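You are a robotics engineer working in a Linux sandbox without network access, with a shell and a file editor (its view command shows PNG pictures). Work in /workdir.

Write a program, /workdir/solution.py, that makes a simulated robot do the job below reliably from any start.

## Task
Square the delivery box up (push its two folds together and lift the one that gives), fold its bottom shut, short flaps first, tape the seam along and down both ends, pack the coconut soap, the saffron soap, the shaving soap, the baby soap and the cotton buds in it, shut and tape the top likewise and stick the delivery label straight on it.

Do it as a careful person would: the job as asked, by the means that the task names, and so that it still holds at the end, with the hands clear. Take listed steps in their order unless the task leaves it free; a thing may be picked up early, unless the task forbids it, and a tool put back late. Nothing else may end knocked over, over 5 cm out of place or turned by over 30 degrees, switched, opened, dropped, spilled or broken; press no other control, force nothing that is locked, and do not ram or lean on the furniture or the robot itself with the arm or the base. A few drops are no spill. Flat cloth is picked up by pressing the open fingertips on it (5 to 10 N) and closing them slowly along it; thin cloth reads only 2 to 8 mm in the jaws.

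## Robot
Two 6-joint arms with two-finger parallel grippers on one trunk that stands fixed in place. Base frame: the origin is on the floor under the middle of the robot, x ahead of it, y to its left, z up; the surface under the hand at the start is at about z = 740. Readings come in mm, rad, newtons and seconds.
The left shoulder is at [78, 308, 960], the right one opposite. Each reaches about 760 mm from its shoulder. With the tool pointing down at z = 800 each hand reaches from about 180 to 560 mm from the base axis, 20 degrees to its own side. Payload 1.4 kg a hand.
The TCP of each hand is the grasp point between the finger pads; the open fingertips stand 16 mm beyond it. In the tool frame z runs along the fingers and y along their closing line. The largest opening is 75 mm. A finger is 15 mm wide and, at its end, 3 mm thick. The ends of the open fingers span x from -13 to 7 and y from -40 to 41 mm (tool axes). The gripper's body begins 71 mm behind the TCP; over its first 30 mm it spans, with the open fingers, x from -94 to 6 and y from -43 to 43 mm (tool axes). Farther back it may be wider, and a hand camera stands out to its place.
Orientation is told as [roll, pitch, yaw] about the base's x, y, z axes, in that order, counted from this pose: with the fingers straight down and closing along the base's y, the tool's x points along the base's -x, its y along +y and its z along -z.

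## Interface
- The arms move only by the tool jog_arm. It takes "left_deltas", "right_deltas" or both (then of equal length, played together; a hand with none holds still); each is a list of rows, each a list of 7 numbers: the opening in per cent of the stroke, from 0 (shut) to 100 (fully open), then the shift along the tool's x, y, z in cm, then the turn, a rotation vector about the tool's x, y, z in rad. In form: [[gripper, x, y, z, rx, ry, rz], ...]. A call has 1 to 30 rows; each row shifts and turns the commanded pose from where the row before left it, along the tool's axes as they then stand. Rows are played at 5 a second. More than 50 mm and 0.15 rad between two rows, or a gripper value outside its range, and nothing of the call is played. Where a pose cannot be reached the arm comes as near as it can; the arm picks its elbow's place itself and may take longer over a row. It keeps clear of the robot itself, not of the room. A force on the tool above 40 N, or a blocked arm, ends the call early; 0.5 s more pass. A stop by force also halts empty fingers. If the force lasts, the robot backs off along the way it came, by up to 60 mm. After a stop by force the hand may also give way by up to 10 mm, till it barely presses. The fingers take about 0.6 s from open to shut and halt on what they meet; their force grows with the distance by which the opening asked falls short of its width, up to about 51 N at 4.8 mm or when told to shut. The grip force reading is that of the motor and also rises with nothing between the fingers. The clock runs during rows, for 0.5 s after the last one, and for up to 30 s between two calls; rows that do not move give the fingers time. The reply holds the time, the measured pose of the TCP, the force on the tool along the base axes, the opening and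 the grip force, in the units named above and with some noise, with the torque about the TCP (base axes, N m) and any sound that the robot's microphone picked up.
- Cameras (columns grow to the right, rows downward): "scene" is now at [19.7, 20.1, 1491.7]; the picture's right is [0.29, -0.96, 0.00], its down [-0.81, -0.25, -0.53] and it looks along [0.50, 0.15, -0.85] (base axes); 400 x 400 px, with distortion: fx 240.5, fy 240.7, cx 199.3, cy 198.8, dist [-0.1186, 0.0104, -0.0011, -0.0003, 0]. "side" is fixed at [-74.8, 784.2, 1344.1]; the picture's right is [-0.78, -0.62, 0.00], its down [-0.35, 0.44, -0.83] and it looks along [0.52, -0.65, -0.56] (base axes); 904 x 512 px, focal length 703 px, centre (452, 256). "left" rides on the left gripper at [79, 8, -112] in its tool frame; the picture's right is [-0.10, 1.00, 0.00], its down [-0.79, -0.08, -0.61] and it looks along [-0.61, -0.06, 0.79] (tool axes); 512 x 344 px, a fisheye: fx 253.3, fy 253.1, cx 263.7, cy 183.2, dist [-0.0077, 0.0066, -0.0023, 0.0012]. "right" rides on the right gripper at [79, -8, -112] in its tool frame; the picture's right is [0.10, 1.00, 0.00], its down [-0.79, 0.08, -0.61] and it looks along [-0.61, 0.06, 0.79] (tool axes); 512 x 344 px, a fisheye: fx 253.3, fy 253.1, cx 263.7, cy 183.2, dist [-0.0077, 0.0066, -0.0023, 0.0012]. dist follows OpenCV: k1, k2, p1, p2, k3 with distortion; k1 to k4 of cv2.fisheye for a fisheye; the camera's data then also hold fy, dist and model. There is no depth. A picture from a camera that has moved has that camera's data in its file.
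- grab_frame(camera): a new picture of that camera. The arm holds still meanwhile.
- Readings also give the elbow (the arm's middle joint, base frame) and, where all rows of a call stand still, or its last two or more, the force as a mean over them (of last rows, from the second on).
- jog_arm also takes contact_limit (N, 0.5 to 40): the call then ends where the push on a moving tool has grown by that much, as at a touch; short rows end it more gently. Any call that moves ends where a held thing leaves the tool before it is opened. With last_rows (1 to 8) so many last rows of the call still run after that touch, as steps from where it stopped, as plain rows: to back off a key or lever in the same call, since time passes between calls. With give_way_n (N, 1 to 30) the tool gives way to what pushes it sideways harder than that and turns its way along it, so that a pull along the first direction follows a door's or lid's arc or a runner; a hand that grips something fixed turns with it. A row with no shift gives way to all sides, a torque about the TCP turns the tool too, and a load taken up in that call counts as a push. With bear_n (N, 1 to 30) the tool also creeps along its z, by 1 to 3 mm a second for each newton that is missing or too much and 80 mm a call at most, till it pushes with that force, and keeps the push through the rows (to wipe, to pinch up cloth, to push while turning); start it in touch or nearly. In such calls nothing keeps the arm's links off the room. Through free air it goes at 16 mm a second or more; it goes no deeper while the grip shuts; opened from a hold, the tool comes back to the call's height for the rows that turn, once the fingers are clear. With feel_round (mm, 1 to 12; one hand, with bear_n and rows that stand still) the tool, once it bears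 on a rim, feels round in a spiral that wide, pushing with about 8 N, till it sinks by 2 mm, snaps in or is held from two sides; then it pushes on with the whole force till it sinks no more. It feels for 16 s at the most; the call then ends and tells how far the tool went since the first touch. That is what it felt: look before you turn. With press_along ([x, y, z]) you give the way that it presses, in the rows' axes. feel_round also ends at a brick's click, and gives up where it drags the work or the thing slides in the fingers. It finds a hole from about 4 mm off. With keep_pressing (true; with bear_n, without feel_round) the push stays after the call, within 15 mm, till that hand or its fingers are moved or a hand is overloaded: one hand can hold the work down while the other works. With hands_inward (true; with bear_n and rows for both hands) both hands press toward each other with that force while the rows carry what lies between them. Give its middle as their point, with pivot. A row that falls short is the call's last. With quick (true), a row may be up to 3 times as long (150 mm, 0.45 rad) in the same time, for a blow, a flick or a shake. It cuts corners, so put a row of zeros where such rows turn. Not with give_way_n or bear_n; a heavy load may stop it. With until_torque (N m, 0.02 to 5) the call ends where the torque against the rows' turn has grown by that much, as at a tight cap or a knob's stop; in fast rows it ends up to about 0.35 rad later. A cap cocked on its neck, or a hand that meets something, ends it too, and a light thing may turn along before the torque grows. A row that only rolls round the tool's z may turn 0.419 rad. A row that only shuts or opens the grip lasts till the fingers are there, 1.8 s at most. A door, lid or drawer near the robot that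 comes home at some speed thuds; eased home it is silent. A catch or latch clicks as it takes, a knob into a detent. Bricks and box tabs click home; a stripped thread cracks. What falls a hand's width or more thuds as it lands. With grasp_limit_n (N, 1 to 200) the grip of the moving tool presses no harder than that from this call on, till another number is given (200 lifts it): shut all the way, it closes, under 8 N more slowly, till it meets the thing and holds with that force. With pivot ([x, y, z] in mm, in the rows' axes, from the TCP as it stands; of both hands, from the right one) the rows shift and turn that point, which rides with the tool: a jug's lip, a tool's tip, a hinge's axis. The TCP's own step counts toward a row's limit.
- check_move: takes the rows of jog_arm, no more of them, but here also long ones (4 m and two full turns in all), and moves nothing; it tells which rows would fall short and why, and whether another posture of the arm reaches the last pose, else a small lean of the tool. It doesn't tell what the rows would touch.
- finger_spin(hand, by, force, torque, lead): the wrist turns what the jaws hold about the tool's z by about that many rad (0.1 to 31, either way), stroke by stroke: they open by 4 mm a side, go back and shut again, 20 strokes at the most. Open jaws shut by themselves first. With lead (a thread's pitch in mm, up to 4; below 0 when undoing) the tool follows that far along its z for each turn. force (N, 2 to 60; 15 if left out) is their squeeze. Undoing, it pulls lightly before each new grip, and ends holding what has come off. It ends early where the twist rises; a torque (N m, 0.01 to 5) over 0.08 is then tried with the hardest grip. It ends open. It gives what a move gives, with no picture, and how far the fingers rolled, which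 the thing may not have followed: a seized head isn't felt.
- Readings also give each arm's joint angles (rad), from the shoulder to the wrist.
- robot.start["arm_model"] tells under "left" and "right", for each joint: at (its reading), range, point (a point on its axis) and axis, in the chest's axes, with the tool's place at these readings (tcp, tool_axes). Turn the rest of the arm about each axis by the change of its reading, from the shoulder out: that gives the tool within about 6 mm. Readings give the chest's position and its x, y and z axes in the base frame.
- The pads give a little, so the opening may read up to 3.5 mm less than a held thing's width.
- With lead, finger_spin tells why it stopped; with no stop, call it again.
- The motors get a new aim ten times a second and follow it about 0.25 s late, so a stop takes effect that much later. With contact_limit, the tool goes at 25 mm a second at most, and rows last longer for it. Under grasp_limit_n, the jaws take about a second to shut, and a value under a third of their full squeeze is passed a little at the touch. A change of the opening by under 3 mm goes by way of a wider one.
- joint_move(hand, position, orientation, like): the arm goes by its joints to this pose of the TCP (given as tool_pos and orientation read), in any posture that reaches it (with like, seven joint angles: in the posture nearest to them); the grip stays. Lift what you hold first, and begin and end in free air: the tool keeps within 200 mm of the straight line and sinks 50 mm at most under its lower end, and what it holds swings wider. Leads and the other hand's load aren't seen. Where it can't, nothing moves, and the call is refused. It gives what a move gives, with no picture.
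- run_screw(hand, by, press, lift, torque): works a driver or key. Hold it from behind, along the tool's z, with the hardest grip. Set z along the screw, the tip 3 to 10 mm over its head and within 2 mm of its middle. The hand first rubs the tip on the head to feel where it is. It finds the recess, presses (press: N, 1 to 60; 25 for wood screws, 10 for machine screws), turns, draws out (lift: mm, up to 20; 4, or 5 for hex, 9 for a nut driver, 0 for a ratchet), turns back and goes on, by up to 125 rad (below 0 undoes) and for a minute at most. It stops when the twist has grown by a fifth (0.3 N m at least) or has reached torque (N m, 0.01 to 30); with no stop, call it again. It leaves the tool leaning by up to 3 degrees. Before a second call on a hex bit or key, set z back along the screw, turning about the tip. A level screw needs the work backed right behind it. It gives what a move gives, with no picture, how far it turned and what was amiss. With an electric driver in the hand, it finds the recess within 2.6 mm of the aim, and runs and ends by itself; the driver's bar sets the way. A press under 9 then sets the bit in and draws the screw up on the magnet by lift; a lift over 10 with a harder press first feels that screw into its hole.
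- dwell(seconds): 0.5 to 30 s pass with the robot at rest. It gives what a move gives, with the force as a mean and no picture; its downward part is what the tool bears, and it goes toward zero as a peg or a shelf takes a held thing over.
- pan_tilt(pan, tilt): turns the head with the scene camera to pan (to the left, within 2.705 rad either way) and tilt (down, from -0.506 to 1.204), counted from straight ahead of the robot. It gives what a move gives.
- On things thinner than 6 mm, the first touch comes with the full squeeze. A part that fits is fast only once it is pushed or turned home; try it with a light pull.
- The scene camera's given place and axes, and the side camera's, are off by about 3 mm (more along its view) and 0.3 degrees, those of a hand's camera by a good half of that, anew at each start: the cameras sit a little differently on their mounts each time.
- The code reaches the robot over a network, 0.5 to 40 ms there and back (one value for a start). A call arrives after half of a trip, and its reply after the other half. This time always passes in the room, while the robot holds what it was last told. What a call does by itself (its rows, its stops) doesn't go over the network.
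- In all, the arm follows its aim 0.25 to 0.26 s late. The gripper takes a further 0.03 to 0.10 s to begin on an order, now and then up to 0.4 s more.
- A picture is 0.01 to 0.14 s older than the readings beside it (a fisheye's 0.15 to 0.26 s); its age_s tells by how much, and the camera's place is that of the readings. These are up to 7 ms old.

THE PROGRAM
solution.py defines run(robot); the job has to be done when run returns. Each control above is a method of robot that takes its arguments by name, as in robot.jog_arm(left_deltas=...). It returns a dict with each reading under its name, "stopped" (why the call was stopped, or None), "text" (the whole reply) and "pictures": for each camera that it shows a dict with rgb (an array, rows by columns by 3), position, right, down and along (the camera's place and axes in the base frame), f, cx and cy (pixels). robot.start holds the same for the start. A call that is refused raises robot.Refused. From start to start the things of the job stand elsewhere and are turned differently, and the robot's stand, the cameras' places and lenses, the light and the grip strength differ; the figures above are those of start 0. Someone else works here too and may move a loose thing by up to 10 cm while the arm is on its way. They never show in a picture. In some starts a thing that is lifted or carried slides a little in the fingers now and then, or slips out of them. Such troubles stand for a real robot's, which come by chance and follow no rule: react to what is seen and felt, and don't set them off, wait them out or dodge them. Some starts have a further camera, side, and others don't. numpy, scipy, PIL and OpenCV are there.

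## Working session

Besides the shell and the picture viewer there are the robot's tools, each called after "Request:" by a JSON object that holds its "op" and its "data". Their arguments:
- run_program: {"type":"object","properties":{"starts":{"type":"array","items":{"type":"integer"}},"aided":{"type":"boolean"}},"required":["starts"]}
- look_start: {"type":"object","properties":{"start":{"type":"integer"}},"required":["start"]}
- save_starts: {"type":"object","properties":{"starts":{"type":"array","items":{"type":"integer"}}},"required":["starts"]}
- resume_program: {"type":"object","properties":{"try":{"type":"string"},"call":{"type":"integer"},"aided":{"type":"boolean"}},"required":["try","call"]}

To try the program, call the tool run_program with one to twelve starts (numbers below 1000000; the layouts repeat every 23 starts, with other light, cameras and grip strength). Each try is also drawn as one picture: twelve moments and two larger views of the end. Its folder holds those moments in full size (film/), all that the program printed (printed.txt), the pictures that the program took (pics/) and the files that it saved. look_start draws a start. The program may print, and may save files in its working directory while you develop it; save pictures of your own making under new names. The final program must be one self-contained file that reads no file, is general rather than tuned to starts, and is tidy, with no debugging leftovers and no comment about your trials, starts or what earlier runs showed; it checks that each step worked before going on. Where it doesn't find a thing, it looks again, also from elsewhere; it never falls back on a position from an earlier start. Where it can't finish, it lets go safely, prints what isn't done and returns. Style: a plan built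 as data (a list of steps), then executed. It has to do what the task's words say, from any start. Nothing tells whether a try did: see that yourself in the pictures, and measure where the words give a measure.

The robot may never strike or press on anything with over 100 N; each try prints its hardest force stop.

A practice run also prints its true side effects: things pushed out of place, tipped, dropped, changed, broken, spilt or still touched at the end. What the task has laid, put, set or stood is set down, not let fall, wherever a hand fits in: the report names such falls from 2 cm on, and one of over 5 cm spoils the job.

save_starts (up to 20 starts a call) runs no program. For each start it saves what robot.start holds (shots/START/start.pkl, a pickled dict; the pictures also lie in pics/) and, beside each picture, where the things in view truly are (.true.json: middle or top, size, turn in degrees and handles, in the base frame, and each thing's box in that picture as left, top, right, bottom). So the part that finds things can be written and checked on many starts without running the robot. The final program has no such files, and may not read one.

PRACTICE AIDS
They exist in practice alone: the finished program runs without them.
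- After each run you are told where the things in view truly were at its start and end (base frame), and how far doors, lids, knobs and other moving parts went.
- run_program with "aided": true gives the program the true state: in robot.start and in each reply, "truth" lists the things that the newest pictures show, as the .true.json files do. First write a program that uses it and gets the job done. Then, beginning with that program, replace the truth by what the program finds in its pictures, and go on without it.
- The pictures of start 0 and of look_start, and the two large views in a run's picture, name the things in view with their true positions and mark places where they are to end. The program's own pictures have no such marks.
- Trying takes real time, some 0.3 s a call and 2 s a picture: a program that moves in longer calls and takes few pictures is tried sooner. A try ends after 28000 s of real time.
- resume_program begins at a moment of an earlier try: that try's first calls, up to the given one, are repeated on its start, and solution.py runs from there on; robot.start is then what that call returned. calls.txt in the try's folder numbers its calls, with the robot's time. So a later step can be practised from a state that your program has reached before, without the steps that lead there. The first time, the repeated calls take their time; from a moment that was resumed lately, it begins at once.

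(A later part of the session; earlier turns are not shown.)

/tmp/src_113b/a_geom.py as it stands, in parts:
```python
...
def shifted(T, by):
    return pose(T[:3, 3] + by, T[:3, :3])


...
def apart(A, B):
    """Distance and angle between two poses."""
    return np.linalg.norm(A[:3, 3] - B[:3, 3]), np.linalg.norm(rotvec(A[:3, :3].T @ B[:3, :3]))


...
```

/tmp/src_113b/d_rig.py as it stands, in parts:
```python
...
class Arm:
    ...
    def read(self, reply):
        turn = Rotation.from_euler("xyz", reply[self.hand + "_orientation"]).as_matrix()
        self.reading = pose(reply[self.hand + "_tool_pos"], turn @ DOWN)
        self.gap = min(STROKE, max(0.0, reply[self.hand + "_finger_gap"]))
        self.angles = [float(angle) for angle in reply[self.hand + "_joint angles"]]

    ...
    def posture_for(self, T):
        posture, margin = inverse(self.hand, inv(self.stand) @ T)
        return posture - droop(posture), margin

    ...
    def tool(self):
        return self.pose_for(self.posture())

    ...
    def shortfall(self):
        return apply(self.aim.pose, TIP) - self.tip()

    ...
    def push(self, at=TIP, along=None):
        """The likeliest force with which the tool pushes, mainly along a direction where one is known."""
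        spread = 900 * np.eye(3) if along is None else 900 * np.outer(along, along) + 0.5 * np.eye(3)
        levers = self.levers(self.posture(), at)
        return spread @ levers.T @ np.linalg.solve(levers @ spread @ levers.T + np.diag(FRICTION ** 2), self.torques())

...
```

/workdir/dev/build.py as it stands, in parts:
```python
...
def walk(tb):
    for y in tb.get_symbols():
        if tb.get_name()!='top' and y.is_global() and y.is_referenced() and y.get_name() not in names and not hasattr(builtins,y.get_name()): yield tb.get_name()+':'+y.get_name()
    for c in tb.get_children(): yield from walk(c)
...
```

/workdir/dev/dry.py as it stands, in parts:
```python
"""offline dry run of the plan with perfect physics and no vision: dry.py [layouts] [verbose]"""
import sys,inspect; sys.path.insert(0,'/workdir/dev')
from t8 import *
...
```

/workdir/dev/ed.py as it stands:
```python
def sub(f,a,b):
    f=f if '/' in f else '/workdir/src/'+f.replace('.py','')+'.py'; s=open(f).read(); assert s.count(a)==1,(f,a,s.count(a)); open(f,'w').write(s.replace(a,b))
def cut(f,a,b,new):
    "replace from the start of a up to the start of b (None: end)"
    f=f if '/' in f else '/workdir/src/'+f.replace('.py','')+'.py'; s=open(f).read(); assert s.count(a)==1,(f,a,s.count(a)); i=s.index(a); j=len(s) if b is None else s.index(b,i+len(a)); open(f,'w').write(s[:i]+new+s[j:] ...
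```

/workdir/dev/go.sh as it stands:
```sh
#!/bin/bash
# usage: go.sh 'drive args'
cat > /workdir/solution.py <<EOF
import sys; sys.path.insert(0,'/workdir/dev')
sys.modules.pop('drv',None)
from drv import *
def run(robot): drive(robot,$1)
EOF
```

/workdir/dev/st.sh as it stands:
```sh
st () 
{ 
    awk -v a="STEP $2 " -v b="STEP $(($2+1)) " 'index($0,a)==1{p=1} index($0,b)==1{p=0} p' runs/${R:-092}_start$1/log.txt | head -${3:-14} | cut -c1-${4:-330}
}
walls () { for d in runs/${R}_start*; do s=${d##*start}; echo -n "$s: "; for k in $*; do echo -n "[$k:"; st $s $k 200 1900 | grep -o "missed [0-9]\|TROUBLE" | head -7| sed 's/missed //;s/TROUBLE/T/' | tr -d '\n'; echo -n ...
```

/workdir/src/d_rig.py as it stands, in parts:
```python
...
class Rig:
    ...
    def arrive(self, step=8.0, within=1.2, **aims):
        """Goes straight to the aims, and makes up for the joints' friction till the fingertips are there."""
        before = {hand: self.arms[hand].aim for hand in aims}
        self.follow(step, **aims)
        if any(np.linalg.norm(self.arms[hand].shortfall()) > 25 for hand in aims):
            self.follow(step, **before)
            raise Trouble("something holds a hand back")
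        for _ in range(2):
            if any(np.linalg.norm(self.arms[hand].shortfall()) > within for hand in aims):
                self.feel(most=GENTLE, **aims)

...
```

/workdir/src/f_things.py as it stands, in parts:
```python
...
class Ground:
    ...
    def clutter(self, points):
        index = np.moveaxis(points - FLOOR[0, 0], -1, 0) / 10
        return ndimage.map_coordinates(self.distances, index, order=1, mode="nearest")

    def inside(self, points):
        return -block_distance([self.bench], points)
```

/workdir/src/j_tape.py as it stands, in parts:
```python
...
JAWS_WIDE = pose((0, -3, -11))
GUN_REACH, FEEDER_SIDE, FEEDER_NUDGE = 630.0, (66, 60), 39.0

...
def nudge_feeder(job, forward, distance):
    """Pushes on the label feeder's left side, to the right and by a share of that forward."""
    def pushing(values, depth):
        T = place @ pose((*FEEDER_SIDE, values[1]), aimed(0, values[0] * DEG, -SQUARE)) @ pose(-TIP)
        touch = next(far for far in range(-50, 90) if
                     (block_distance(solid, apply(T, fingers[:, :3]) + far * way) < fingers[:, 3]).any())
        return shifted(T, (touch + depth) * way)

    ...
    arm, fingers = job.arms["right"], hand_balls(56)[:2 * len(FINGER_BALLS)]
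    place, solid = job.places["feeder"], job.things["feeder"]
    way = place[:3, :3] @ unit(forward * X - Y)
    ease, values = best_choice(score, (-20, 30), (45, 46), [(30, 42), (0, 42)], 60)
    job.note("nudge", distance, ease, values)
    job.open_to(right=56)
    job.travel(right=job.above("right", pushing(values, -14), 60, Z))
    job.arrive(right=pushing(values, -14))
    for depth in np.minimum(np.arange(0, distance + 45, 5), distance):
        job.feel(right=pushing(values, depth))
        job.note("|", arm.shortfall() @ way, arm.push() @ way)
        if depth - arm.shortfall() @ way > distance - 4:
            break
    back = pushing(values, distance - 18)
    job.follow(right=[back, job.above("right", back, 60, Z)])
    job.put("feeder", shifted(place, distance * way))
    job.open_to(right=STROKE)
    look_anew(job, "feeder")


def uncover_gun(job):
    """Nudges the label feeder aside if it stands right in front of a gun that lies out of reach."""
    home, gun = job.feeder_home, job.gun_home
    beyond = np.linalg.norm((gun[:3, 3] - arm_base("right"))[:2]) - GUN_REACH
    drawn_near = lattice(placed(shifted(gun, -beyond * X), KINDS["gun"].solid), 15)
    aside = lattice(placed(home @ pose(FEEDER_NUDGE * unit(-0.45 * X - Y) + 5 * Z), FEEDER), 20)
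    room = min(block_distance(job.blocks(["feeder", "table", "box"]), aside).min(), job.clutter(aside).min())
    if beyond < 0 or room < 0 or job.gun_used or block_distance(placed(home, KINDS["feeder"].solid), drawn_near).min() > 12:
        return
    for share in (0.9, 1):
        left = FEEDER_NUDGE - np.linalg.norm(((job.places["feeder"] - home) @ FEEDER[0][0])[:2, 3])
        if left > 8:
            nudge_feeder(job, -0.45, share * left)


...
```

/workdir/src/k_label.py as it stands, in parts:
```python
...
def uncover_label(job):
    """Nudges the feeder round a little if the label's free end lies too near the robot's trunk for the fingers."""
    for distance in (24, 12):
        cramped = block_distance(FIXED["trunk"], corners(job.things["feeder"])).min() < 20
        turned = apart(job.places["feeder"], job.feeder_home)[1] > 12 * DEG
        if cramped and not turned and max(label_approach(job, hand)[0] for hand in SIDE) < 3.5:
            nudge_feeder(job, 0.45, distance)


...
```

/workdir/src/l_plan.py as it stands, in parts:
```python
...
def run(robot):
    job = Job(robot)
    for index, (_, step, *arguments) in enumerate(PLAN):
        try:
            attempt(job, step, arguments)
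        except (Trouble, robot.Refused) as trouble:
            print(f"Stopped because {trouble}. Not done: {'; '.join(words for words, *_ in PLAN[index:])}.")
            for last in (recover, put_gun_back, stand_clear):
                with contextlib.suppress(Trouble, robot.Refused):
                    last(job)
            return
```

Request:
{"op": "run_program", "data": {"starts": [98,121,97,51,111], "aided": true}}

```text
start 98: the program ran to its end; ended at 298 s after 178 calls; force stops 0; side effects: none; picture: runs/114_start98/film.png
truly, at the start (base frame, mm): coconut soap middle [461.0, 246.0, 766.0], turned 20.0 degrees; delivery box inside top [420.0, 87.0, 813.0], turned -86.0 degrees; saffron soap middle [621.0, 308.0, 766.0], turned 115.0 degrees; shaving soap middle [473.0, 330.0, 760.0], turned 120.0 degrees; baby soap middle [661.0, 202.0, 764.0], turned -60.0 degrees; cotton buds middle [734.0, 313.0, 762.0], turned 89.0 degrees; delivery label middle [538.0, -210.0, 815.0], turned -96.0 degrees; delivery box back bottom flap middle [388.0, -55.0, 751.0], turned to 0.0 degrees (shut 90.0, open 0.0); delivery box right bottom flap middle [394.0, -85.0, 744.0], turned to -0.0 degrees (shut 90.0, open 0.0); delivery box front bottom flap middle [379.0, 84.0, 742.0], turned to 0.0 degrees (shut 90.0, open 0.0); delivery box left bottom flap middle [381.0, 115.0, 748.0], turned to 0.0 degrees (shut 90.0, open 0.0); delivery box back wall middle [474.0, -50.0, 751.0], turned to 178.0 degrees (shut 90.0, open 0.0); delivery box right wall middle [476.0, -80.0, 744.0], turned to 2.0 degrees (shut 90.0, open 0.0); delivery box left wall middle [463.0, 120.0, 748.0], turned to 2.0 degrees (shut 90.0, open 0.0); delivery box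 back top flap middle [560.0, -44.0, 751.0], turned to 0.0 degrees (shut 90.0, open 0.0); delivery box front top flap middle [551.0, 95.0, 742.0], turned to 0.0 degrees (shut 90.0, open 0.0)
truly, at the end (base frame, mm): delivery box middle [471.0, 93.0, 742.0], turned -90.0 degrees; coconut soap middle [461.0, 246.0, 766.0], turned 20.0 degrees; delivery box inside top [426.0, 93.0, 813.0], turned -90.0 degrees; saffron soap middle [621.0, 308.0, 766.0], turned 115.0 degrees; shaving soap middle [473.0, 330.0, 760.0], turned 120.0 degrees; baby soap middle [661.0, 202.0, 764.0], turned -60.0 degrees; cotton buds middle [734.0, 313.0, 762.0], turned 89.0 degrees; delivery label middle [527.0, -243.0, 815.0], turned -95.0 degrees; label feeder middle [564.0, -247.0, 777.0], turned -95.0 degrees; red tape gun middle [771.0, -174.0, 769.0], turned -62.0 degrees; delivery box right top flap middle [552.0, -77.0, 744.0], turned to -0.0 degrees (shut 90.0, open 0.0); delivery box back top flap middle [556.0, -47.0, 750.0], turned to 0.2 degrees (shut 90.0, open 0.0); delivery box right wall middle [470.0, -77.0, 744.0], turned to 2.0 degrees (shut 90.0, open 0.0); delivery box back wall middle [470.0, -47.0, 751.0], turned to 178.0 degrees (shut 90.0, open 0.0); delivery box front top flap middle [557.0, 93.0, 742.0], turned to 0.0 degrees (shut 90.0, open 0.0); delivery box right bottom flap middle [387.0, -76.0, 744.0], turned to -0.0 degrees (shut 90.0, open 0.0)
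truly, parts that move: delivery box back bottom flap turns from 90 (shut) to 0 (open) degrees: 0 at the start, 0 to 0 on the way, 0 at the end; delivery box right bottom flap turns from 90 (shut) to 0 (open) degrees: -0 at the start, -0 to -0 on the way, -0 at the end; delivery box front bottom flap turns from 90 (shut) to 0 (open) degrees: 0 at the start, 0 to 0 on the way, 0 at the end; delivery box left bottom flap turns from 90 (shut) to 0 (open) degrees: 0 at the start, 0 to 0 on the way, 0 at the end; delivery box back wall turns from 90 (shut) to 0 (open) degrees: 178 at the start, 178 to 178 on the way, 178 at the end; delivery box right wall turns from 90 (shut) to 0 (open) degrees: 2 at the start, 2 to 2 on the way, 2 at the end; delivery box left wall turns from 90 (shut) to 0 (open) degrees: 2 at the start, 2 to 2 on the way, 2 at the end; delivery box back top flap turns from 90 (shut) to 0 (open) degrees: 0 at the start, 0 to 0.2 on the way, 0.2 at the end
done 64 122

start 121: the program ran to its end; ended at 159 s after 81 calls; force stops 0; side effects: none; picture: runs/114_start121/film.png
truly, at the start (base frame, mm): delivery box middle [465.0, 90.0, 742.0], turned -86.0 degrees; coconut soap middle [461.0, 246.0, 766.0], turned 20.0 degrees; delivery box inside top [420.0, 87.0, 813.0], turned -86.0 degrees; saffron soap middle [621.0, 308.0, 766.0], turned 115.0 degrees; shaving soap middle [473.0, 329.0, 760.0], turned 120.0 degrees; baby soap middle [661.0, 202.0, 764.0], turned -60.0 degrees; cotton buds middle [734.0, 313.0, 762.0], turned 89.0 degrees; delivery label middle [538.0, -210.0, 815.0], turned -96.0 degrees; delivery box left bottom flap middle [381.0, 114.0, 748.0], turned to 0.0 degrees (shut 90.0, open 0.0);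 delivery box left wall middle [463.0, 120.0, 748.0], turned to 2.0 degrees (shut 90.0, open 0.0); delivery box front bottom flap middle [379.0, 84.0, 742.0], turned to 0.0 degrees (shut 90.0, open 0.0); delivery box left top flap middle [545.0, 125.0, 748.0], turned to 0.0 degrees (shut 90.0, open 0.0); display hook middle [502.0, 442.0, 751.0], turned -87.0 degrees; delivery box front top flap middle [551.0, 95.0, 742.0], turned to 0.0 degrees (shut 90.0, open 0.0); pink face cloth middle [531.0, -521.0, 760.0], its own corners [[465.0, -453.0, 748.0], [456.0, -580.0, 744.0], [608.0, -597.0, 745.0], [609.0, -419.0, 743.0]], 33% lying open; display hook middle [502.0, 503.0, 751.0], turned -92.0 degrees
truly, at the end (base frame, mm): delivery box middle [465.0, 90.0, 742.0], turned -86.0 degrees; coconut soap middle [461.0, 246.0, 766.0], turned 20.0 degrees; delivery box inside top [420.0, 87.0, 813.0], turned -86.0 degrees; saffron soap middle [621.0, 308.0, 766.0], turned 115.0 degrees; shaving soap middle [473.0, 329.0, 760.0], turned 120.0 degrees; baby soap middle [661.0, 202.0, 764.0], turned -60.0 degrees; cotton buds middle [734.0, 313.0, 762.0], turned 89.0 degrees; delivery label middle [531.0, -233.0, 815.0], turned -95.0 degrees; label feeder middle [569.0, -236.0, 777.0], turned -95.0 degrees; delivery box back top flap middle [560.0, -44.0, 751.0], turned to 0.0 degrees (shut 90.0, open 0.0); delivery box right wall middle [476.0, -80.0, 744.0], turned to 2.0 degrees (shut 90.0, open 0.0); delivery box back wall middle [474.0, -50.0, 751.0], turned to 178.0 degrees (shut 90.0, open 0.0); red tape gun middle [789.0, -179.0, 769.0], turned -67.0 degrees; delivery box right bottom flap middle [393.0, -85.0, 744.0], turned to -0.0 degrees (shut 90.0, open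 0.0); delivery box back bottom flap middle [388.0, -55.0, 751.0], turned to 0.0 degrees (shut 90.0, open 0.0); delivery box front top flap middle [551.0, 95.0, 742.0], turned to 0.0 degrees (shut 90.0, open 0.0)
truly, parts that move: delivery box left bottom flap turns from 90 (shut) to 0 (open) degrees: 0 at the start, 0 to 0 on the way, 0 at the end; delivery box left wall turns from 90 (shut) to 0 (open) degrees: 2 at the start, 2 to 2 on the way, 2 at the end; delivery box front bottom flap turns from 90 (shut) to 0 (open) degrees: 0 at the start, 0 to 0 on the way, 0 at the end; delivery box left top flap turns from 90 (shut) to 0 (open) degrees: 0 at the start, 0 to 0 on the way, 0 at the end; delivery box front top flap turns from 90 (shut) to 0 (open) degrees: 0 at the start, 0 to 0 on the way, 0 at the end; delivery box back wall turns from 90 (shut) to 0 (open) degrees: 178 at the start, 178 to 178 on the way, 178 at the end; delivery box back bottom flap turns from 90 (shut) to 0 (open) degrees: 0 at the start, 0 to 0 on the way, 0 at the end; delivery box back top flap turns from 90 (shut) to 0 (open) degrees: 0 at the start, 0 to 0 on the way, 0 at the end
done 64 120

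start 97: the program ran to its end; ended at 195 s after 102 calls; force stops 0; side effects: order label is still touched; picture: runs/114_start97/film.png
truly, at the start (base frame, mm): delivery box middle [307.0, 164.0, 742.0], turned -93.0 degrees; coconut soap middle [260.0, 342.0, 766.0], turned 88.0 degrees; delivery box inside top [262.0, 166.0, 813.0], turned -93.0 degrees; saffron soap middle [519.0, 413.0, 766.0], turned -18.0 degrees; shaving soap middle [389.0, 353.0, 760.0], turned 97.0 degrees; baby soap middle [497.0, 189.0, 764.0], turned 84.0 degrees; cotton buds middle [505.0, 324.0, 762.0], turned 47.0 degrees; delivery label middle [219.0, -145.0, 815.0], turned -89.0 degrees; delivery box back wall middle [300.0, 24.0, 751.0], turned to 178.0 degrees (shut 90.0, open 0.0); delivery box back bottom flap middle [214.0, 28.0, 751.0], turned to 0.0 degrees (shut 90.0, open 0.0); delivery box back top flap middle [387.0, 21.0, 751.0], turned to 0.0 degrees (shut 90.0, open 0.0); label feeder middle [257.0, -144.0, 777.0], turned -89.0 degrees; delivery box front bottom flap middle [220.0, 168.0, 742.0], turned to 0.0 degrees (shut 90.0, open 0.0); delivery box left wall middle [308.0, 194.0, 748.0], turned to 2.0 degrees (shut 90.0, open 0.0); delivery box left bottom flap middle [226.0, 198.0, 748.0], turned to 0.0 degrees (shut 90.0, open 0.0); display hook middle [302.0, 492.0, 751.0], turned -87.0 degrees
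truly, at the end (base frame, mm): delivery box middle [307.0, 164.0, 742.0], turned -93.0 degrees; coconut soap middle [260.0, 342.0, 766.0], turned 88.0 degrees; delivery box inside top [262.0, 166.0, 813.0], turned -93.0 degrees; saffron soap middle [519.0, 413.0, 766.0], turned -18.0 degrees; shaving soap middle [389.0, 353.0, 760.0], turned 97.0 degrees; baby soap middle [497.0, 189.0, 764.0], turned 84.0 degrees; cotton buds middle [505.0, 324.0, 762.0], turned 47.0 degrees; delivery label middle [226.0, -154.0, 890.0], turned -93.0 degrees; label feeder middle [264.0, -167.0, 777.0], turned -92.0 degrees; delivery box back bottom flap middle [214.0, 28.0, 751.0], turned to 0.0 degrees (shut 90.0, open 0.0); delivery box back wall middle [300.0, 24.0, 751.0], turned to 178.0 degrees (shut 90.0, open 0.0); pink face cloth middle [331.0, -471.0, 760.0], its own corners [[266.0, -403.0, 748.0], [257.0, -530.0, 744.0], [409.0, -547.0, 745.0], [409.0, -369.0, 743.0]], 33% lying open; delivery box back top flap middle [387.0, 21.0, 751.0], turned to 0.0 degrees (shut 90.0, open 0.0); delivery box front bottom flap middle [220.0, 168.0, 742.0], turned to 0.0 degrees (shut 90.0, open 0.0); delivery box left bottom flap middle [226.0, 198.0, 748.0], turned to 0.0 degrees (shut 90.0, open 0.0); purple bath sock middle [380.0, -724.0, 745.0], its own corners (two of the hem, then the upper outer ends) [[261.0, -626.0, 748.0], [350.0, -789.0, 746.0], [532.0, -787.0, 747.0], [529.0, -725.0, 750.0]], the middle of its top edge [365.0, -706.0, 745.0], 100% lying open
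truly, parts that move: delivery box back wall turns from 90 (shut) to 0 (open) degrees: 178 at the start, 178 to 178 on the way, 178 at the end; delivery box back bottom flap turns from 90 (shut) to 0 (open) degrees: 0 at the start, 0 to 0 on the way, 0 at the end; delivery box back top flap turns from 90 (shut) to 0 (open) degrees: 0 at the start, 0 to 0 on the way, 0 at the end; delivery box front bottom flap turns from 90 (shut) to 0 (open) degrees: 0 at the start, 0 to 0 on the way, 0 at the end; delivery box left wall turns from 90 (shut) to 0 (open) degrees: 2 at the start, 2 to 2 on the way, 2 at the end; delivery box left bottom flap turns from 90 (shut) to 0 (open) degrees: 0 at the start, 0 to 0 on the way, 0 at the end; delivery box front top flap turns from 90 (shut) to 0 (open) degrees: 0 at the start, 0 to 0 on the way, 0 at the end; delivery box left top flap turns from 90 (shut) to 0 (open) degrees: 0 at the start, 0 to 0 on the way, 0 at the end
done 64 122

start 51: the program ran to its end; ended at 223 s after 123 calls; force stops 0; side effects: order label is still touched; picture: runs/114_start51/film.png
truly, at the start (base frame, mm): delivery box middle [307.0, 164.0, 742.0], turned -93.0 degrees; coconut soap middle [260.0, 342.0, 766.0], turned 88.0 degrees; delivery box inside top [262.0, 166.0, 813.0], turned -93.0 degrees; saffron soap middle [519.0, 413.0, 766.0], turned -18.0 degrees; shaving soap middle [389.0, 353.0, 760.0], turned 97.0 degrees; baby soap middle [497.0, 189.0, 764.0], turned 84.0 degrees; cotton buds middle [505.0, 324.0, 762.0], turned 47.0 degrees; delivery label middle [219.0, -145.0, 815.0], turned -89.0 degrees; delivery box back wall middle [300.0, 24.0, 751.0], turned to 178.0 degrees (shut 90.0, open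 0.0); delivery box back bottom flap middle [214.0, 28.0, 751.0], turned to 0.0 degrees (shut 90.0, open 0.0); delivery box back top flap middle [387.0, 20.0, 751.0], turned to 0.0 degrees (shut 90.0, open 0.0); delivery box front bottom flap middle [220.0, 168.0, 742.0], turned to 0.0 degrees (shut 90.0, open 0.0); delivery box left wall middle [308.0, 194.0, 748.0], turned to 2.0 degrees (shut 90.0, open 0.0); delivery box left bottom flap middle [226.0, 198.0, 748.0], turned to 0.0 degrees (shut 90.0, open 0.0); label feeder middle [257.0, -144.0, 777.0], turned -89.0 degrees; delivery box front top flap middle [393.0, 160.0, 742.0], turned to 0.0 degrees (shut 90.0, open 0.0)
truly, at the end (base frame, mm): delivery box middle [307.0, 164.0, 742.0], turned -93.0 degrees; coconut soap middle [260.0, 342.0, 766.0], turned 88.0 degrees; delivery box inside top [262.0, 166.0, 813.0], turned -93.0 degrees; saffron soap middle [519.0, 413.0, 766.0], turned -18.0 degrees; shaving soap middle [389.0, 353.0, 760.0], turned 97.0 degrees; baby soap middle [497.0, 189.0, 764.0], turned 84.0 degrees; cotton buds middle [505.0, 324.0, 762.0], turned 47.0 degrees; delivery label middle [228.0, -158.0, 892.0], turned -94.0 degrees; label feeder middle [268.0, -173.0, 777.0], turned -94.0 degrees; delivery box back bottom flap middle [214.0, 28.0, 751.0], turned to 0.0 degrees (shut 90.0, open 0.0); delivery box back wall middle [300.0, 24.0, 751.0], turned to 178.0 degrees (shut 90.0, open 0.0); pink face cloth middle [331.0, -471.0, 760.0], its own corners [[265.0, -403.0, 748.0], [256.0, -530.0, 744.0], [408.0, -547.0, 745.0], [409.0, -369.0, 743.0]], 33% lying open; delivery box back top flap middle [387.0, 20.0, 751.0], turned to 0.0 degrees (shut 90.0, open 0.0); delivery box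 front bottom flap middle [220.0, 168.0, 742.0], turned to 0.0 degrees (shut 90.0, open 0.0); delivery box left bottom flap middle [226.0, 198.0, 748.0], turned to 0.0 degrees (shut 90.0, open 0.0); red tape gun middle [546.0, -108.0, 769.0], turned -79.0 degrees
truly, parts that move: delivery box back wall turns from 90 (shut) to 0 (open) degrees: 178 at the start, 178 to 178 on the way, 178 at the end; delivery box back bottom flap turns from 90 (shut) to 0 (open) degrees: 0 at the start, 0 to 0 on the way, 0 at the end; delivery box back top flap turns from 90 (shut) to 0 (open) degrees: 0 at the start, 0 to 0 on the way, 0 at the end; delivery box front bottom flap turns from 90 (shut) to 0 (open) degrees: 0 at the start, 0 to 0 on the way, 0 at the end; delivery box left wall turns from 90 (shut) to 0 (open) degrees: 2 at the start, 2 to 2 on the way, 2 at the end; delivery box left bottom flap turns from 90 (shut) to 0 (open) degrees: 0 at the start, 0 to 0 on the way, 0 at the end; delivery box front top flap turns from 90 (shut) to 0 (open) degrees: 0 at the start, 0 to 0 on the way, 0 at the end; delivery box left top flap turns from 90 (shut) to 0 (open) degrees: 0 at the start, 0 to 0 on the way, 0 at the end
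done 64 118

start 111: the program ran to its end; ended at 218 s after 123 calls; force stops 0; side effects: none; picture: runs/114_start111/film.png
truly, at the start (base frame, mm): delivery box middle [513.0, 172.0, 742.0], turned -73.0 degrees; coconut soap middle [429.0, 468.0, 766.0], turned -85.0 degrees; delivery box inside top [470.0, 159.0, 814.0], turned -73.0 degrees; saffron soap middle [454.0, 370.0, 766.0], turned 79.0 degrees; shaving soap middle [607.0, 447.0, 760.0], turned 49.0 degrees; baby soap middle [507.0, 457.0, 764.0], turned -159.0 degrees; cotton buds middle [686.0, 249.0, 762.0], turned -96.0 degrees; delivery label middle [426.0, -172.0, 815.0], turned -102.0 degrees; delivery box back bottom flap middle [471.0, 13.0, 750.0], turned to 0.0 degrees (shut 90.0, open 0.0); delivery box front bottom flap middle [430.0, 147.0, 742.0], turned to 0.0 degrees (shut 90.0, open 0.0); label feeder middle [464.0, -180.0, 777.0], turned -102.0 degrees; delivery box left bottom flap middle [425.0, 177.0, 748.0], turned to 0.0 degrees (shut 90.0, open 0.0); delivery box back wall middle [553.0, 38.0, 750.0], turned to 178.0 degrees (shut 90.0, open 0.0); delivery box left wall middle [504.0, 200.0, 748.0], turned to 2.0 degrees (shut 90.0, open 0.0); display hook middle [452.0, 542.0, 751.0], turned -87.0 degrees; display hook middle [452.0, 604.0, 751.0], turned -92.0 degrees
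truly, at the end (base frame, mm): delivery box middle [520.0, 175.0, 742.0], turned -88.0 degrees; coconut soap middle [429.0, 468.0, 766.0], turned -85.0 degrees; delivery box inside top [475.0, 173.0, 813.0], turned -88.0 degrees; saffron soap middle [454.0, 370.0, 766.0], turned 79.0 degrees; shaving soap middle [607.0, 447.0, 760.0], turned 49.0 degrees; baby soap middle [507.0, 457.0, 764.0], turned -159.0 degrees; cotton buds middle [686.0, 249.0, 762.0], turned -96.0 degrees; delivery label middle [425.0, -176.0, 815.0], turned -104.0 degrees; delivery box right top flap middle [610.0, 8.0, 744.0], turned to -0.1 degrees (shut 90.0, open 0.0); red tape gun middle [726.0, -88.0, 769.0], turned -71.0 degrees; delivery box back top flap middle [612.0, 39.0, 750.0], turned to 0.5 degrees (shut 90.0, open 0.0); delivery box right wall middle [527.0, 5.0, 744.0], turned to 2.0 degrees (shut 90.0, open 0.0); delivery box back wall middle [526.0, 35.0, 751.0], turned to 178.0 degrees (shut 90.0, open 0.0); label feeder middle [462.0, -185.0, 777.0], turned -104.0 degrees; delivery box right bottom flap middle [445.0, 1.0, 744.0], turned to 0.0 degrees (shut 90.0, open 0.0); delivery box back bottom flap middle [440.0, 31.0, 751.0], turned to 0.0 degrees (shut 90.0, open 0.0)
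truly, parts that move: delivery box back bottom flap turns from 90 (shut) to 0 (open) degrees: 0 at the start, 0 to 0 on the way, 0 at the end; delivery box front bottom flap turns from 90 (shut) to 0 (open) degrees: 0 at the start, 0 to 0 on the way, 0 at the end; delivery box left bottom flap turns from 90 (shut) to 0 (open) degrees: 0 at the start, 0 to 0 on the way, 0 at the end; delivery box back wall turns from 90 (shut) to 0 (open) degrees: 178 at the start, 178 to 178 on the way, 178 at the end; delivery box left wall turns from 90 (shut) to 0 (open) degrees: 2 at the start, 2 to 2 on the way, 2 at the end; delivery box front top flap turns from 90 (shut) to 0 (open) degrees: 0 at the start, 0 to 0 on the way, 0 at the end; delivery box left top flap turns from 90 (shut) to 0 (open) degrees: 0 at the start, 0 to 0 on the way, 0 at the end; delivery box back top flap turns from 90 (shut) to 0 (open) degrees: 0.1 at the start, 0.1 to 0.5 on the way, 0.5 at the end
done 63 126
```

```bash
cd /workdir; . dev/st.sh; R=114; for s in 98 121 97 51 111; do st $s 2 44 190; echo; done
```

```text
STEP 2 call 64 t 122: end 
STEP 2 x 
   64 nudge 35 10 [31 46] | 1.7 -0.22 | 6.5 0.62 | 12 2.8 | 17 4.8 | 18 7.2 | 16 8.5 | 10 9.6 | 3.6 9.7 
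   85 feeder 0.93 <524 -236 -6> 
   88 feeder 0.96 <526 -236 -6> | err [-2 5] 1 
   88 nudge 11 13 [26 33] | 1.0 -0.16 | 1.7 0.17 | 7.4 1.2 | 8.1 2.3 | 7.8 3.2 | 8.1 4.1 | 7.9 4.9 | 6.0 5.6 | 6.1 6.5 | 4.8 7.1 | 4.7 7.5 | 5.5 8.0 
   113 feeder 0.94 <523 -238 -6> 
   116 feeder 0.96 <525 -238 -5> | err [-2 5] 0 
   116 rest -6.8 [-107 -15 -4.8 23] 
   116 slide 2.4 [-22 55 0.03 1.0 0.42 0.00] 
   120 close look gun 0.87 (4.5 0.01) | err [-1 10] -1 
   125 close look gun 0.88 (2.7 0.01) | err [0 12] 0 
   130 close look gun 0.84 (1.1 0.00) | err [1 13] 0 
   149 close look gun 0.93 (4.6 0.01) | err [-1 8] 1 
drawn <683 -193 -72> (0.53 0.42) 
   149 slide 4.9 [-24 46 -0.05 -22 -0.42 5.9] 
   152 close look gun 0.91 (2.7 0.01) | err [-3 6] 0 
   156 close look gun 0.91 (0.81 0.00) | err [-2 7] 0 
   161 close look gun 0.84 (0.98 0.00) | err [-2 7] 0 
   178 close look gun 0.91 (1.00 0.02) | err [-2 7] 0 
END <769 -167 -62> <790 -166 -67> <525 -238 -5> <534 -208 -6> 

STEP 2 call 64 t 120: end 
STEP 2 x 
   64 nudge 35 10 [31 46] | -0.61 -0.22 | 3.1 0.44 | 8.5 1.3 | 14 2.7 | 17 5.0 | 19 7.2 | 20 8.8 | 11 9.9 | 11 11 | 10 11 | 10 12 | 10 12 
  ! 80 jog_arm stopped in row 1 (right hand): the arm was blocked (hand on something outside) 
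FAILED Stopped('stopped in row 1 (right hand): the arm was blocked (hand on something outside); the commanded pose is now the measured one') uncover_gun:158 nudge_feeder:135 feel:249 follow:

STEP 2 call 64 t 122: end 
STEP 2 x 
   64 label left 0.30 [92 45 0.55] 
   64 label right -4.2 [110 43 0.18] 
   64 nudge 24 18 [-0.01 35] | 1.2 0.28 | 4.6 0.91 | 9.7 2.5 | 14 4.8 | 14 7.3 | 8.2 9.0 | 8.4 10 | -3.2 9.6 
   83 feeder 0.76 <230 -164 -3> | err [-2 0] 0 
   83 label left 4.8 [88 45 0.07] 
   83 label right -7.5 [110 46 0.16] 
   85 label left 4.8 [88 45 0.07] 
   88 label seen 0.91 (4.0 0.00) | err [1 -4] 0 
   98 label gap 0.60 
   102 hold label 0.33 [-1.7 -0.00 8.6] [-0.48 -10.0 -0.36] [0.43 0.01 0.12] 
END <551 -108 -79> <551 -108 -79> <232 -167 -3> <223 -145 0> 

STEP 2 call 64 t 118: end 
STEP 2 x 
   64 label left 0.41 [92 45 0.82] 
   64 label right -4.8 [110 43 0.22] 
   64 nudge 24 18 [-0.01 35] | 1.4 0.02 | 5.6 0.78 | 11 2.6 | 16 5.3 | 15 8.2 | 5.7 9.1 | 5.7 10 | 6.3 11 | -0.27 11 
   85 feeder 0.79 <229 -165 -1> | err [-1 -1] 0 
   85 label left 4.1 [90 45 0.56] 
   85 label right -7.2 [110 44 0.39] 
   85 nudge 12 18 [0.03 32] | 0.08 -0.24 | 4.1 0.44 | 9.5 2.0 | 12 4.2 | 12 6.5 | 11 8.8 | 0.99 8.8 
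   104 feeder 0.80 <234 -169 -5> | err [0 -1] -1 
   106 label left 6.0 [84 43 0.98] 
   109 label seen 0.87 (5.8 0.00) | err [3 -6] -1 
   119 label gap 0.20 
   123 hold label 0.69 [3.9 -0.55 -4.1] [2.0 -0.59 -1.2] [0.36 -0.79 0.36] 
END <552 -106 -79> <552 -106 -79> <238 -174 -5> <223 -144 1> 

STEP 2 call 63 t 126: end 
STEP 2 x 
   63 rest -16 [-65 -38 9.6 16] 
   63 slide 6.1 [0.00 40 -17 0.60 -0.30 0.00] 
   66 close look gun 0.85 (3.4 0.00) | err [3 5] 1 
   71 close look gun 0.79 (1.0 0.01) | err [3 6] 1 
   76 close look gun 0.71 (2.2 0.01) | err [4 4] 2 
   93 close look gun 0.89 (2.1 0.02) | err [3 2] 1 
drawn <665 -122 -65> (5.3 0.35) 
   93 slide 6.9 [0.00 40 -0.62 -0.57 -3.2 4.5] 
   96 close look gun 0.87 (2.8 0.01) | err [3 5] 1 
   101 close look gun 0.85 (1.0 0.01) | err [2 4] 1 
   106 close look gun 0.81 (0.73 0.01) | err [2 5] 2 
   123 close look gun 0.88 (4.8 0.03) | err [3 5] 1 
END <731 -87 -70> <727 -84 -73> <431 -179 -12> <431 -179 -12> 
```

```bash
cd /workdir && cat > /tmp/e.py <<'E'
import sys; sys.path.insert(0,'/workdir/dev')
from ed import *
sub('j_tape','''    for depth in np.minimum(np.arange(0, distance + 45, 5), distance):
''','''    del job.places["feeder"]
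    for depth in np.minimum(np.arange(0, distance + 25, 5), distance):
''')
sub('j_tape',"        if depth - arm.shortfall() @ way > distance - 4:","        if depth - arm.shortfall() @ way > distance - 4 or arm.push() @ way > FEEDER_PUSH:")
sub('j_tape',"GUN_REACH, FEEDER_SIDE, FEEDER_NUDGE = 630.0, (66, 60), 39.0","GUN_REACH, FEEDER_SIDE, FEEDER_NUDGE, FEEDER_PUSH = 630.0, (66, 60), 39.0, 11.0")
sub('j_tape',"    back = pushing(values, distance - 18)\n","    back = shifted(arm.tool(), -14 * way)\n")
sub('j_tape','''    for share in (0.9, 1):''','''    for _ in range(2):''')
sub('j_tape','''        if left > 8:
            nudge_feeder(job, -0.45, share * left)''','''        if left > 18:
            nudge_feeder(job, -0.45, left - 4)''')
sub('k_label',"< 3.5:","< 4.5:")
sub('k_label','''        turned = apart(job.places["feeder"], job.feeder_home)[1] > 12 * DEG
        if cramped and not turned and''','''        near_home = max(vec(*apart(job.places["feeder"], job.feeder_home)) / (40 - distance, 12 * DEG)) < 1
        if cramped and near_home and''')
E
python3 /tmp/e.py; cat dev/build.py; python3 dev/build.py; awk 'length>132{print FILENAME": "FNR": "$0}' src/*.py; sed -n 14,58p dev/drv.py
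```

```text
"""concatenates src/*.py into a self-contained program: build.py [out]"""
import glob,re,ast,sys,collections
parts=[]
for f in sorted(glob.glob('/workdir/src/?_*.py')):
    s=re.sub(r'^from \w_\w+ import \*\n','',open(f).read(),flags=re.M); L=s.split('\n'); drop=set()
    for n in ast.walk(ast.parse(s)):
        if isinstance(n,ast.Expr) and isinstance(n.value,ast.Call) and getattr(n.value.func,'attr','')=='note': drop|=set(range(n.lineno-1,n.end_lineno))
        if isinstance(n,ast.FunctionDef) and n.name=='note': drop|=set(range(n.lineno-1,n.end_lineno+1))
    parts.append('\n'.join(l for i,l in enumerate(L) if i not in drop).strip('\n'))
s='\n\n\n'.join(parts)+'\n'; t=ast.parse(s)
open(sys.argv[1] if len(sys.argv)>1 else '/workdir/solution.py','w').write(s)
used=collections.Counter(n.id for n in ast.walk(t) if isinstance(n,ast.Name) and isinstance(n.ctx,ast.Load))+collections.Counter(n.attr for n in ast.walk(t) if isinstance(n,ast.Attribute) and isinstance(n.ctx,ast.Load))
names=[n.name for n in ast.walk(t) if isinstance(n,(ast.FunctionDef,ast.ClassDef))]+[x.id for n in t.body if isinstance(n,ast.Assign) for g in n.targets for x in ast.walk(g) if isinstance(x,ast.Name)]+[a.asname or a.name for n in t.body if isinstance(n,(ast.Import,ast.ImportFrom)) for a in n.names]
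import builtins
bound={n.id for n in ast.walk(t) if isinstance(n,ast.Name) and not isinstance(n.ctx,ast.Load)}|{n.arg for n in ast.walk(t) if isinstance(n,ast.arg)}|set(names)|set(dir(builtins))|{n.name for n in ast.walk(t) if isinstance(n,ast.ExceptHandler)}
import symtable
def walk(tb):
    for y in tb.get_symbols():
        if tb.get_name()!='top' and y.is_global() and y.is_referenced() and y.get_name() not in names and not hasattr(builtins,y.get_name()): yield tb.get_name()+':'+y.get_name()
    for c in tb.get_children(): yield from walk(c)
print(s.count('\n'),'lines; unused',[n for n in names if not used[n] and n not in('run','__init__')],'undefined',list(walk(symtable.symtable(s,'s','exec'))),'long',sum(len(l)>132 for l in s.split('\n')))
3112 lines; unused [] undefined [] long 3
src/h_box.py: 155:     seeds = [USUAL_HOLD] + [(5, 10, pitch, 50, a, 57, 50, b) for pitch, a, b in ((74, -1, -1), (55, -1, -1), (55, 1, -1), (70, -1, 1))]
src/h_box.py: 259:         if off > 1 or off > 0.3 and any(job.arms[hand].posture_for(aim.pose)[1] < -0.01 for hand, aims, *_ in needs(F) for aim in aims):
src/l_plan.py: 80:         worst = min(16, block_distance(solids, points).min(), job.clutter(points).min(), job.ground.inside(points).min() + overhang + 16)
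def say(*w): print(*map(fmt,w),flush=True)
def log(*w): open('log.txt','a').write(('' if w[0]=='|' else '\n')+' '.join(map(fmt,w))+' ')
def slim(v):
    import copy; v=copy.copy(v); v.tints=None; return v
def fat(v):
    l=np.log(cv2.GaussianBlur(v.rgb.astype(np.float32),(0,0),0.8)+10); r,g,b=l[...,0],l[...,1],l[...,2]
    v.tints=np.dstack([r-b,g-(r+b)/2,l.mean(2)])-v.bench.astype(np.float32); return v
class XJob(Job):
    n=0; t=0
    def call(s,control,**kw):
        r=Job.call(s,control,**kw); s.n+=1; s.t=r.get('t',s.t)
        if control!='grab_frame' and control!='dwell': s.truth={}
        for t in r.get('truth',[]) if control=='grab_frame' else []: s.truth[t['name']]=t
        odd=[l for l in r['text'].split('\n') if not l.startswith(('t:','left_','right_','chest','head','taken','stops so far')) and 'joints allow' not in l and l.replace('rip','').strip(', ')!='heard:']
        if len(odd)==1 and 'snap' in odd[0] and not r['stopped']: log('|',odd[0][7:].replace('rip','r').replace('snap','S').replace(', ',''))
        elif odd or r['stopped']: log('  !',s.n,control,str(r['stopped'] or odd)[:260].split('; the comm')[0])
        if 'leant' in r['text'] and s.__dict__.get('leant',-9)<s.n-5:
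            s.leant=s.n; P={}
            for c in ('scene','side'):
                try: P[c]=s.robot.grab_frame(camera=c); s.n+=1
                except Exception: pass
            pickle.dump((P,s.dump()),open(f'leant{s.n}.pkl','wb'))
        return r
    def look(s,*c):
        V=Job.look(s,*c)
        if s.keep: pickle.dump(([slim(v) for v in V],s.dump()),open(f'views{s.n}.pkl','wb'))
        return V
    def dump(s): return {k:v for k,v in s.__dict__.items() if k not in('robot','clutter','ground','spare_map','feel')}
    def note(s,*w):
        if w[0]=='|': return log(*w)
        if w[0]=='box': w=(w[0],w[1],np.r_[w[2][:2],w[2][2:]/DEG].round().astype(int))
        if w[0]=='TROUBLE': w+=(' '.join(f'{f.name}:{f.lineno}' for f in traceback.extract_tb(w[1].__traceback__)[1:]),)
        log('  ',s.n,*w)
    def put_box(s,box):
        Job.put_box(s,box); T=s.truth; e=[]; fl=[]
        for k,(M,h) in box.parts.items():
            n='delivery box'+('' if k=='front' else f' {k} wall' if isinstance(k,str) else f' {k[0]} {"bottom" if k[1]>0 else "top"} flap')
            if n in T and 'centre' in T[n]:
                if isinstance(k,str): e.append(M[:3,3]-T[n]['centre'])
                elif k[1]==box.upper_end and abs(T[n].get('now',0))>2: fl.append('%s=%.0f'%(k[0][0],T[n]['now']))
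        if e and 'off' not in s.__dict__: s.off=np.mean(e,0)*(1,1,0)
        if e or fl: log('|','err',*([max(e-s.off,key=np.linalg.norm).round().astype(int)] if e else []),*fl,*['c=%.0f'%T[n]['now'] for n in T if n.endswith(('right wall','left wall')) and 'now' in T[n]][:1])
    def put(s,name,P):
        Job.put(s,name,P); t=s.truth.get({'gun':'red tape gun','feeder':'delivery label'}.get(name,name))
        if t: log('|','err',(P[:2,3]-t['centre'][:2]-getattr(s,'off',Z)[:2]).round().astype(int),round(wrap(heading(P[:3,0])/DEG-t['yaw'],90)))
```

```bash
cd /workdir && cat > /tmp/e.py <<'E'
import sys; sys.path.insert(0,'/workdir/dev')
from ed import *
sub('h_box',"b) for pitch, a, b in ((74","b)\n                            for pitch, a, b in ((74")
sub('h_box',"""        if off > 1 or off > 0.3 and any(job.arms[hand].posture_for(aim.pose)[1] < -0.01 for hand, aims, *_ in needs(F) for aim in aims):
""","""        unreached = any(job.arms[hand].posture_for(aim.pose)[1] < -0.01 for hand, aims, *_ in needs(F) for aim in aims)
        if off > (0.3 if unreached else 1):
""")
sub('l_plan',"job.clutter(points).min(), job.ground.inside(points).min() + overhang","job.clutter(points).min(),\n                    job.ground.inside(points).min() + overhang")
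sub('l_plan','''        except (Trouble, robot.Refused) as trouble:
            print(f"Stopped because {trouble}. Not''','''        except Exception as trouble:
            print(f"Stopped: {trouble}. Not''')
sub('l_plan',"contextlib.suppress(Trouble, robot.Refused):\n                    last","contextlib.suppress(Exception):\n                    last")
E
python3 /tmp/e.py; python3 dev/build.py /tmp/built.py; python3 - <<'E'
import ast,collections
t=ast.parse(open('/tmp/built.py').read())
n=[x.name for x in t.body if isinstance(x,(ast.FunctionDef,ast.ClassDef))]+[x.id for m in t.body if isinstance(m,ast.Assign) for g in m.targets for x in ast.walk(g) if isinstance(x,ast.Name)]
print([k for k,v in collections.Counter(n).items() if v>1])
E
sed -n 1,5p dev/drv.py; head -24 /tmp/built.py; (dev/py dev/dry.py "[3]" station > /tmp/o1 2>&1 &  dev/py dev/dry.py "[22]" trap; wait; cat /tmp/o1) | cut -c1-220; dev/go.sh "keep=True,tries=4"; rm -rf /tmp/src_115; cp -r src /tmp/src_115; df -h /workdir | tail -1
```

```text
3115 lines; unused [] undefined [] long 0
[]
"""development driver: logging, checkpoints, comparison with the truth"""
import sys,os,pickle,time,traceback,glob; sys.path.insert(0,'/workdir/src')
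for m in [m for m in sys.modules if m[1:2]=='_' and m[0].isalpha()]: del sys.modules[m]
from l_plan import *
import l_plan
import contextlib
import math

import cv2
import numpy as np
from scipy import ndimage
from scipy.spatial.distance import cdist
from scipy.spatial.transform import Rotation

# ----------------------------------------------------------------------------------------------
# Geometry (mm and rad; poses are 4 x 4 matrices in the base frame)
# ----------------------------------------------------------------------------------------------

X, Y, Z = np.eye(3)
DEG = math.pi / 180
TABLE = 740.0
DOWN = np.diag([-1.0, 1.0, -1.0])


def vec(*values):
    return np.array(values, float)


def merit(option):
    trap (30 -126 12 -262) [56 0.26 24 55]
22 ok calls 590 pics 162 t 1184 cpu 68 {('arms', 'fold_flaps'): 13, 'heave': 4}
    station taping 5.7 [420 123 -1.4]
    station folding 16 [379 80 90]
    station packing 16 [400 110 70]
    station squaring 5.8 [393 164 10]
    station laying 16 [391 116 0.00]
3 ok calls 587 pics 162 t 1192 cpu 55 {'heave': 8}
/dev/vda        252G   26G   56G  32% /
```

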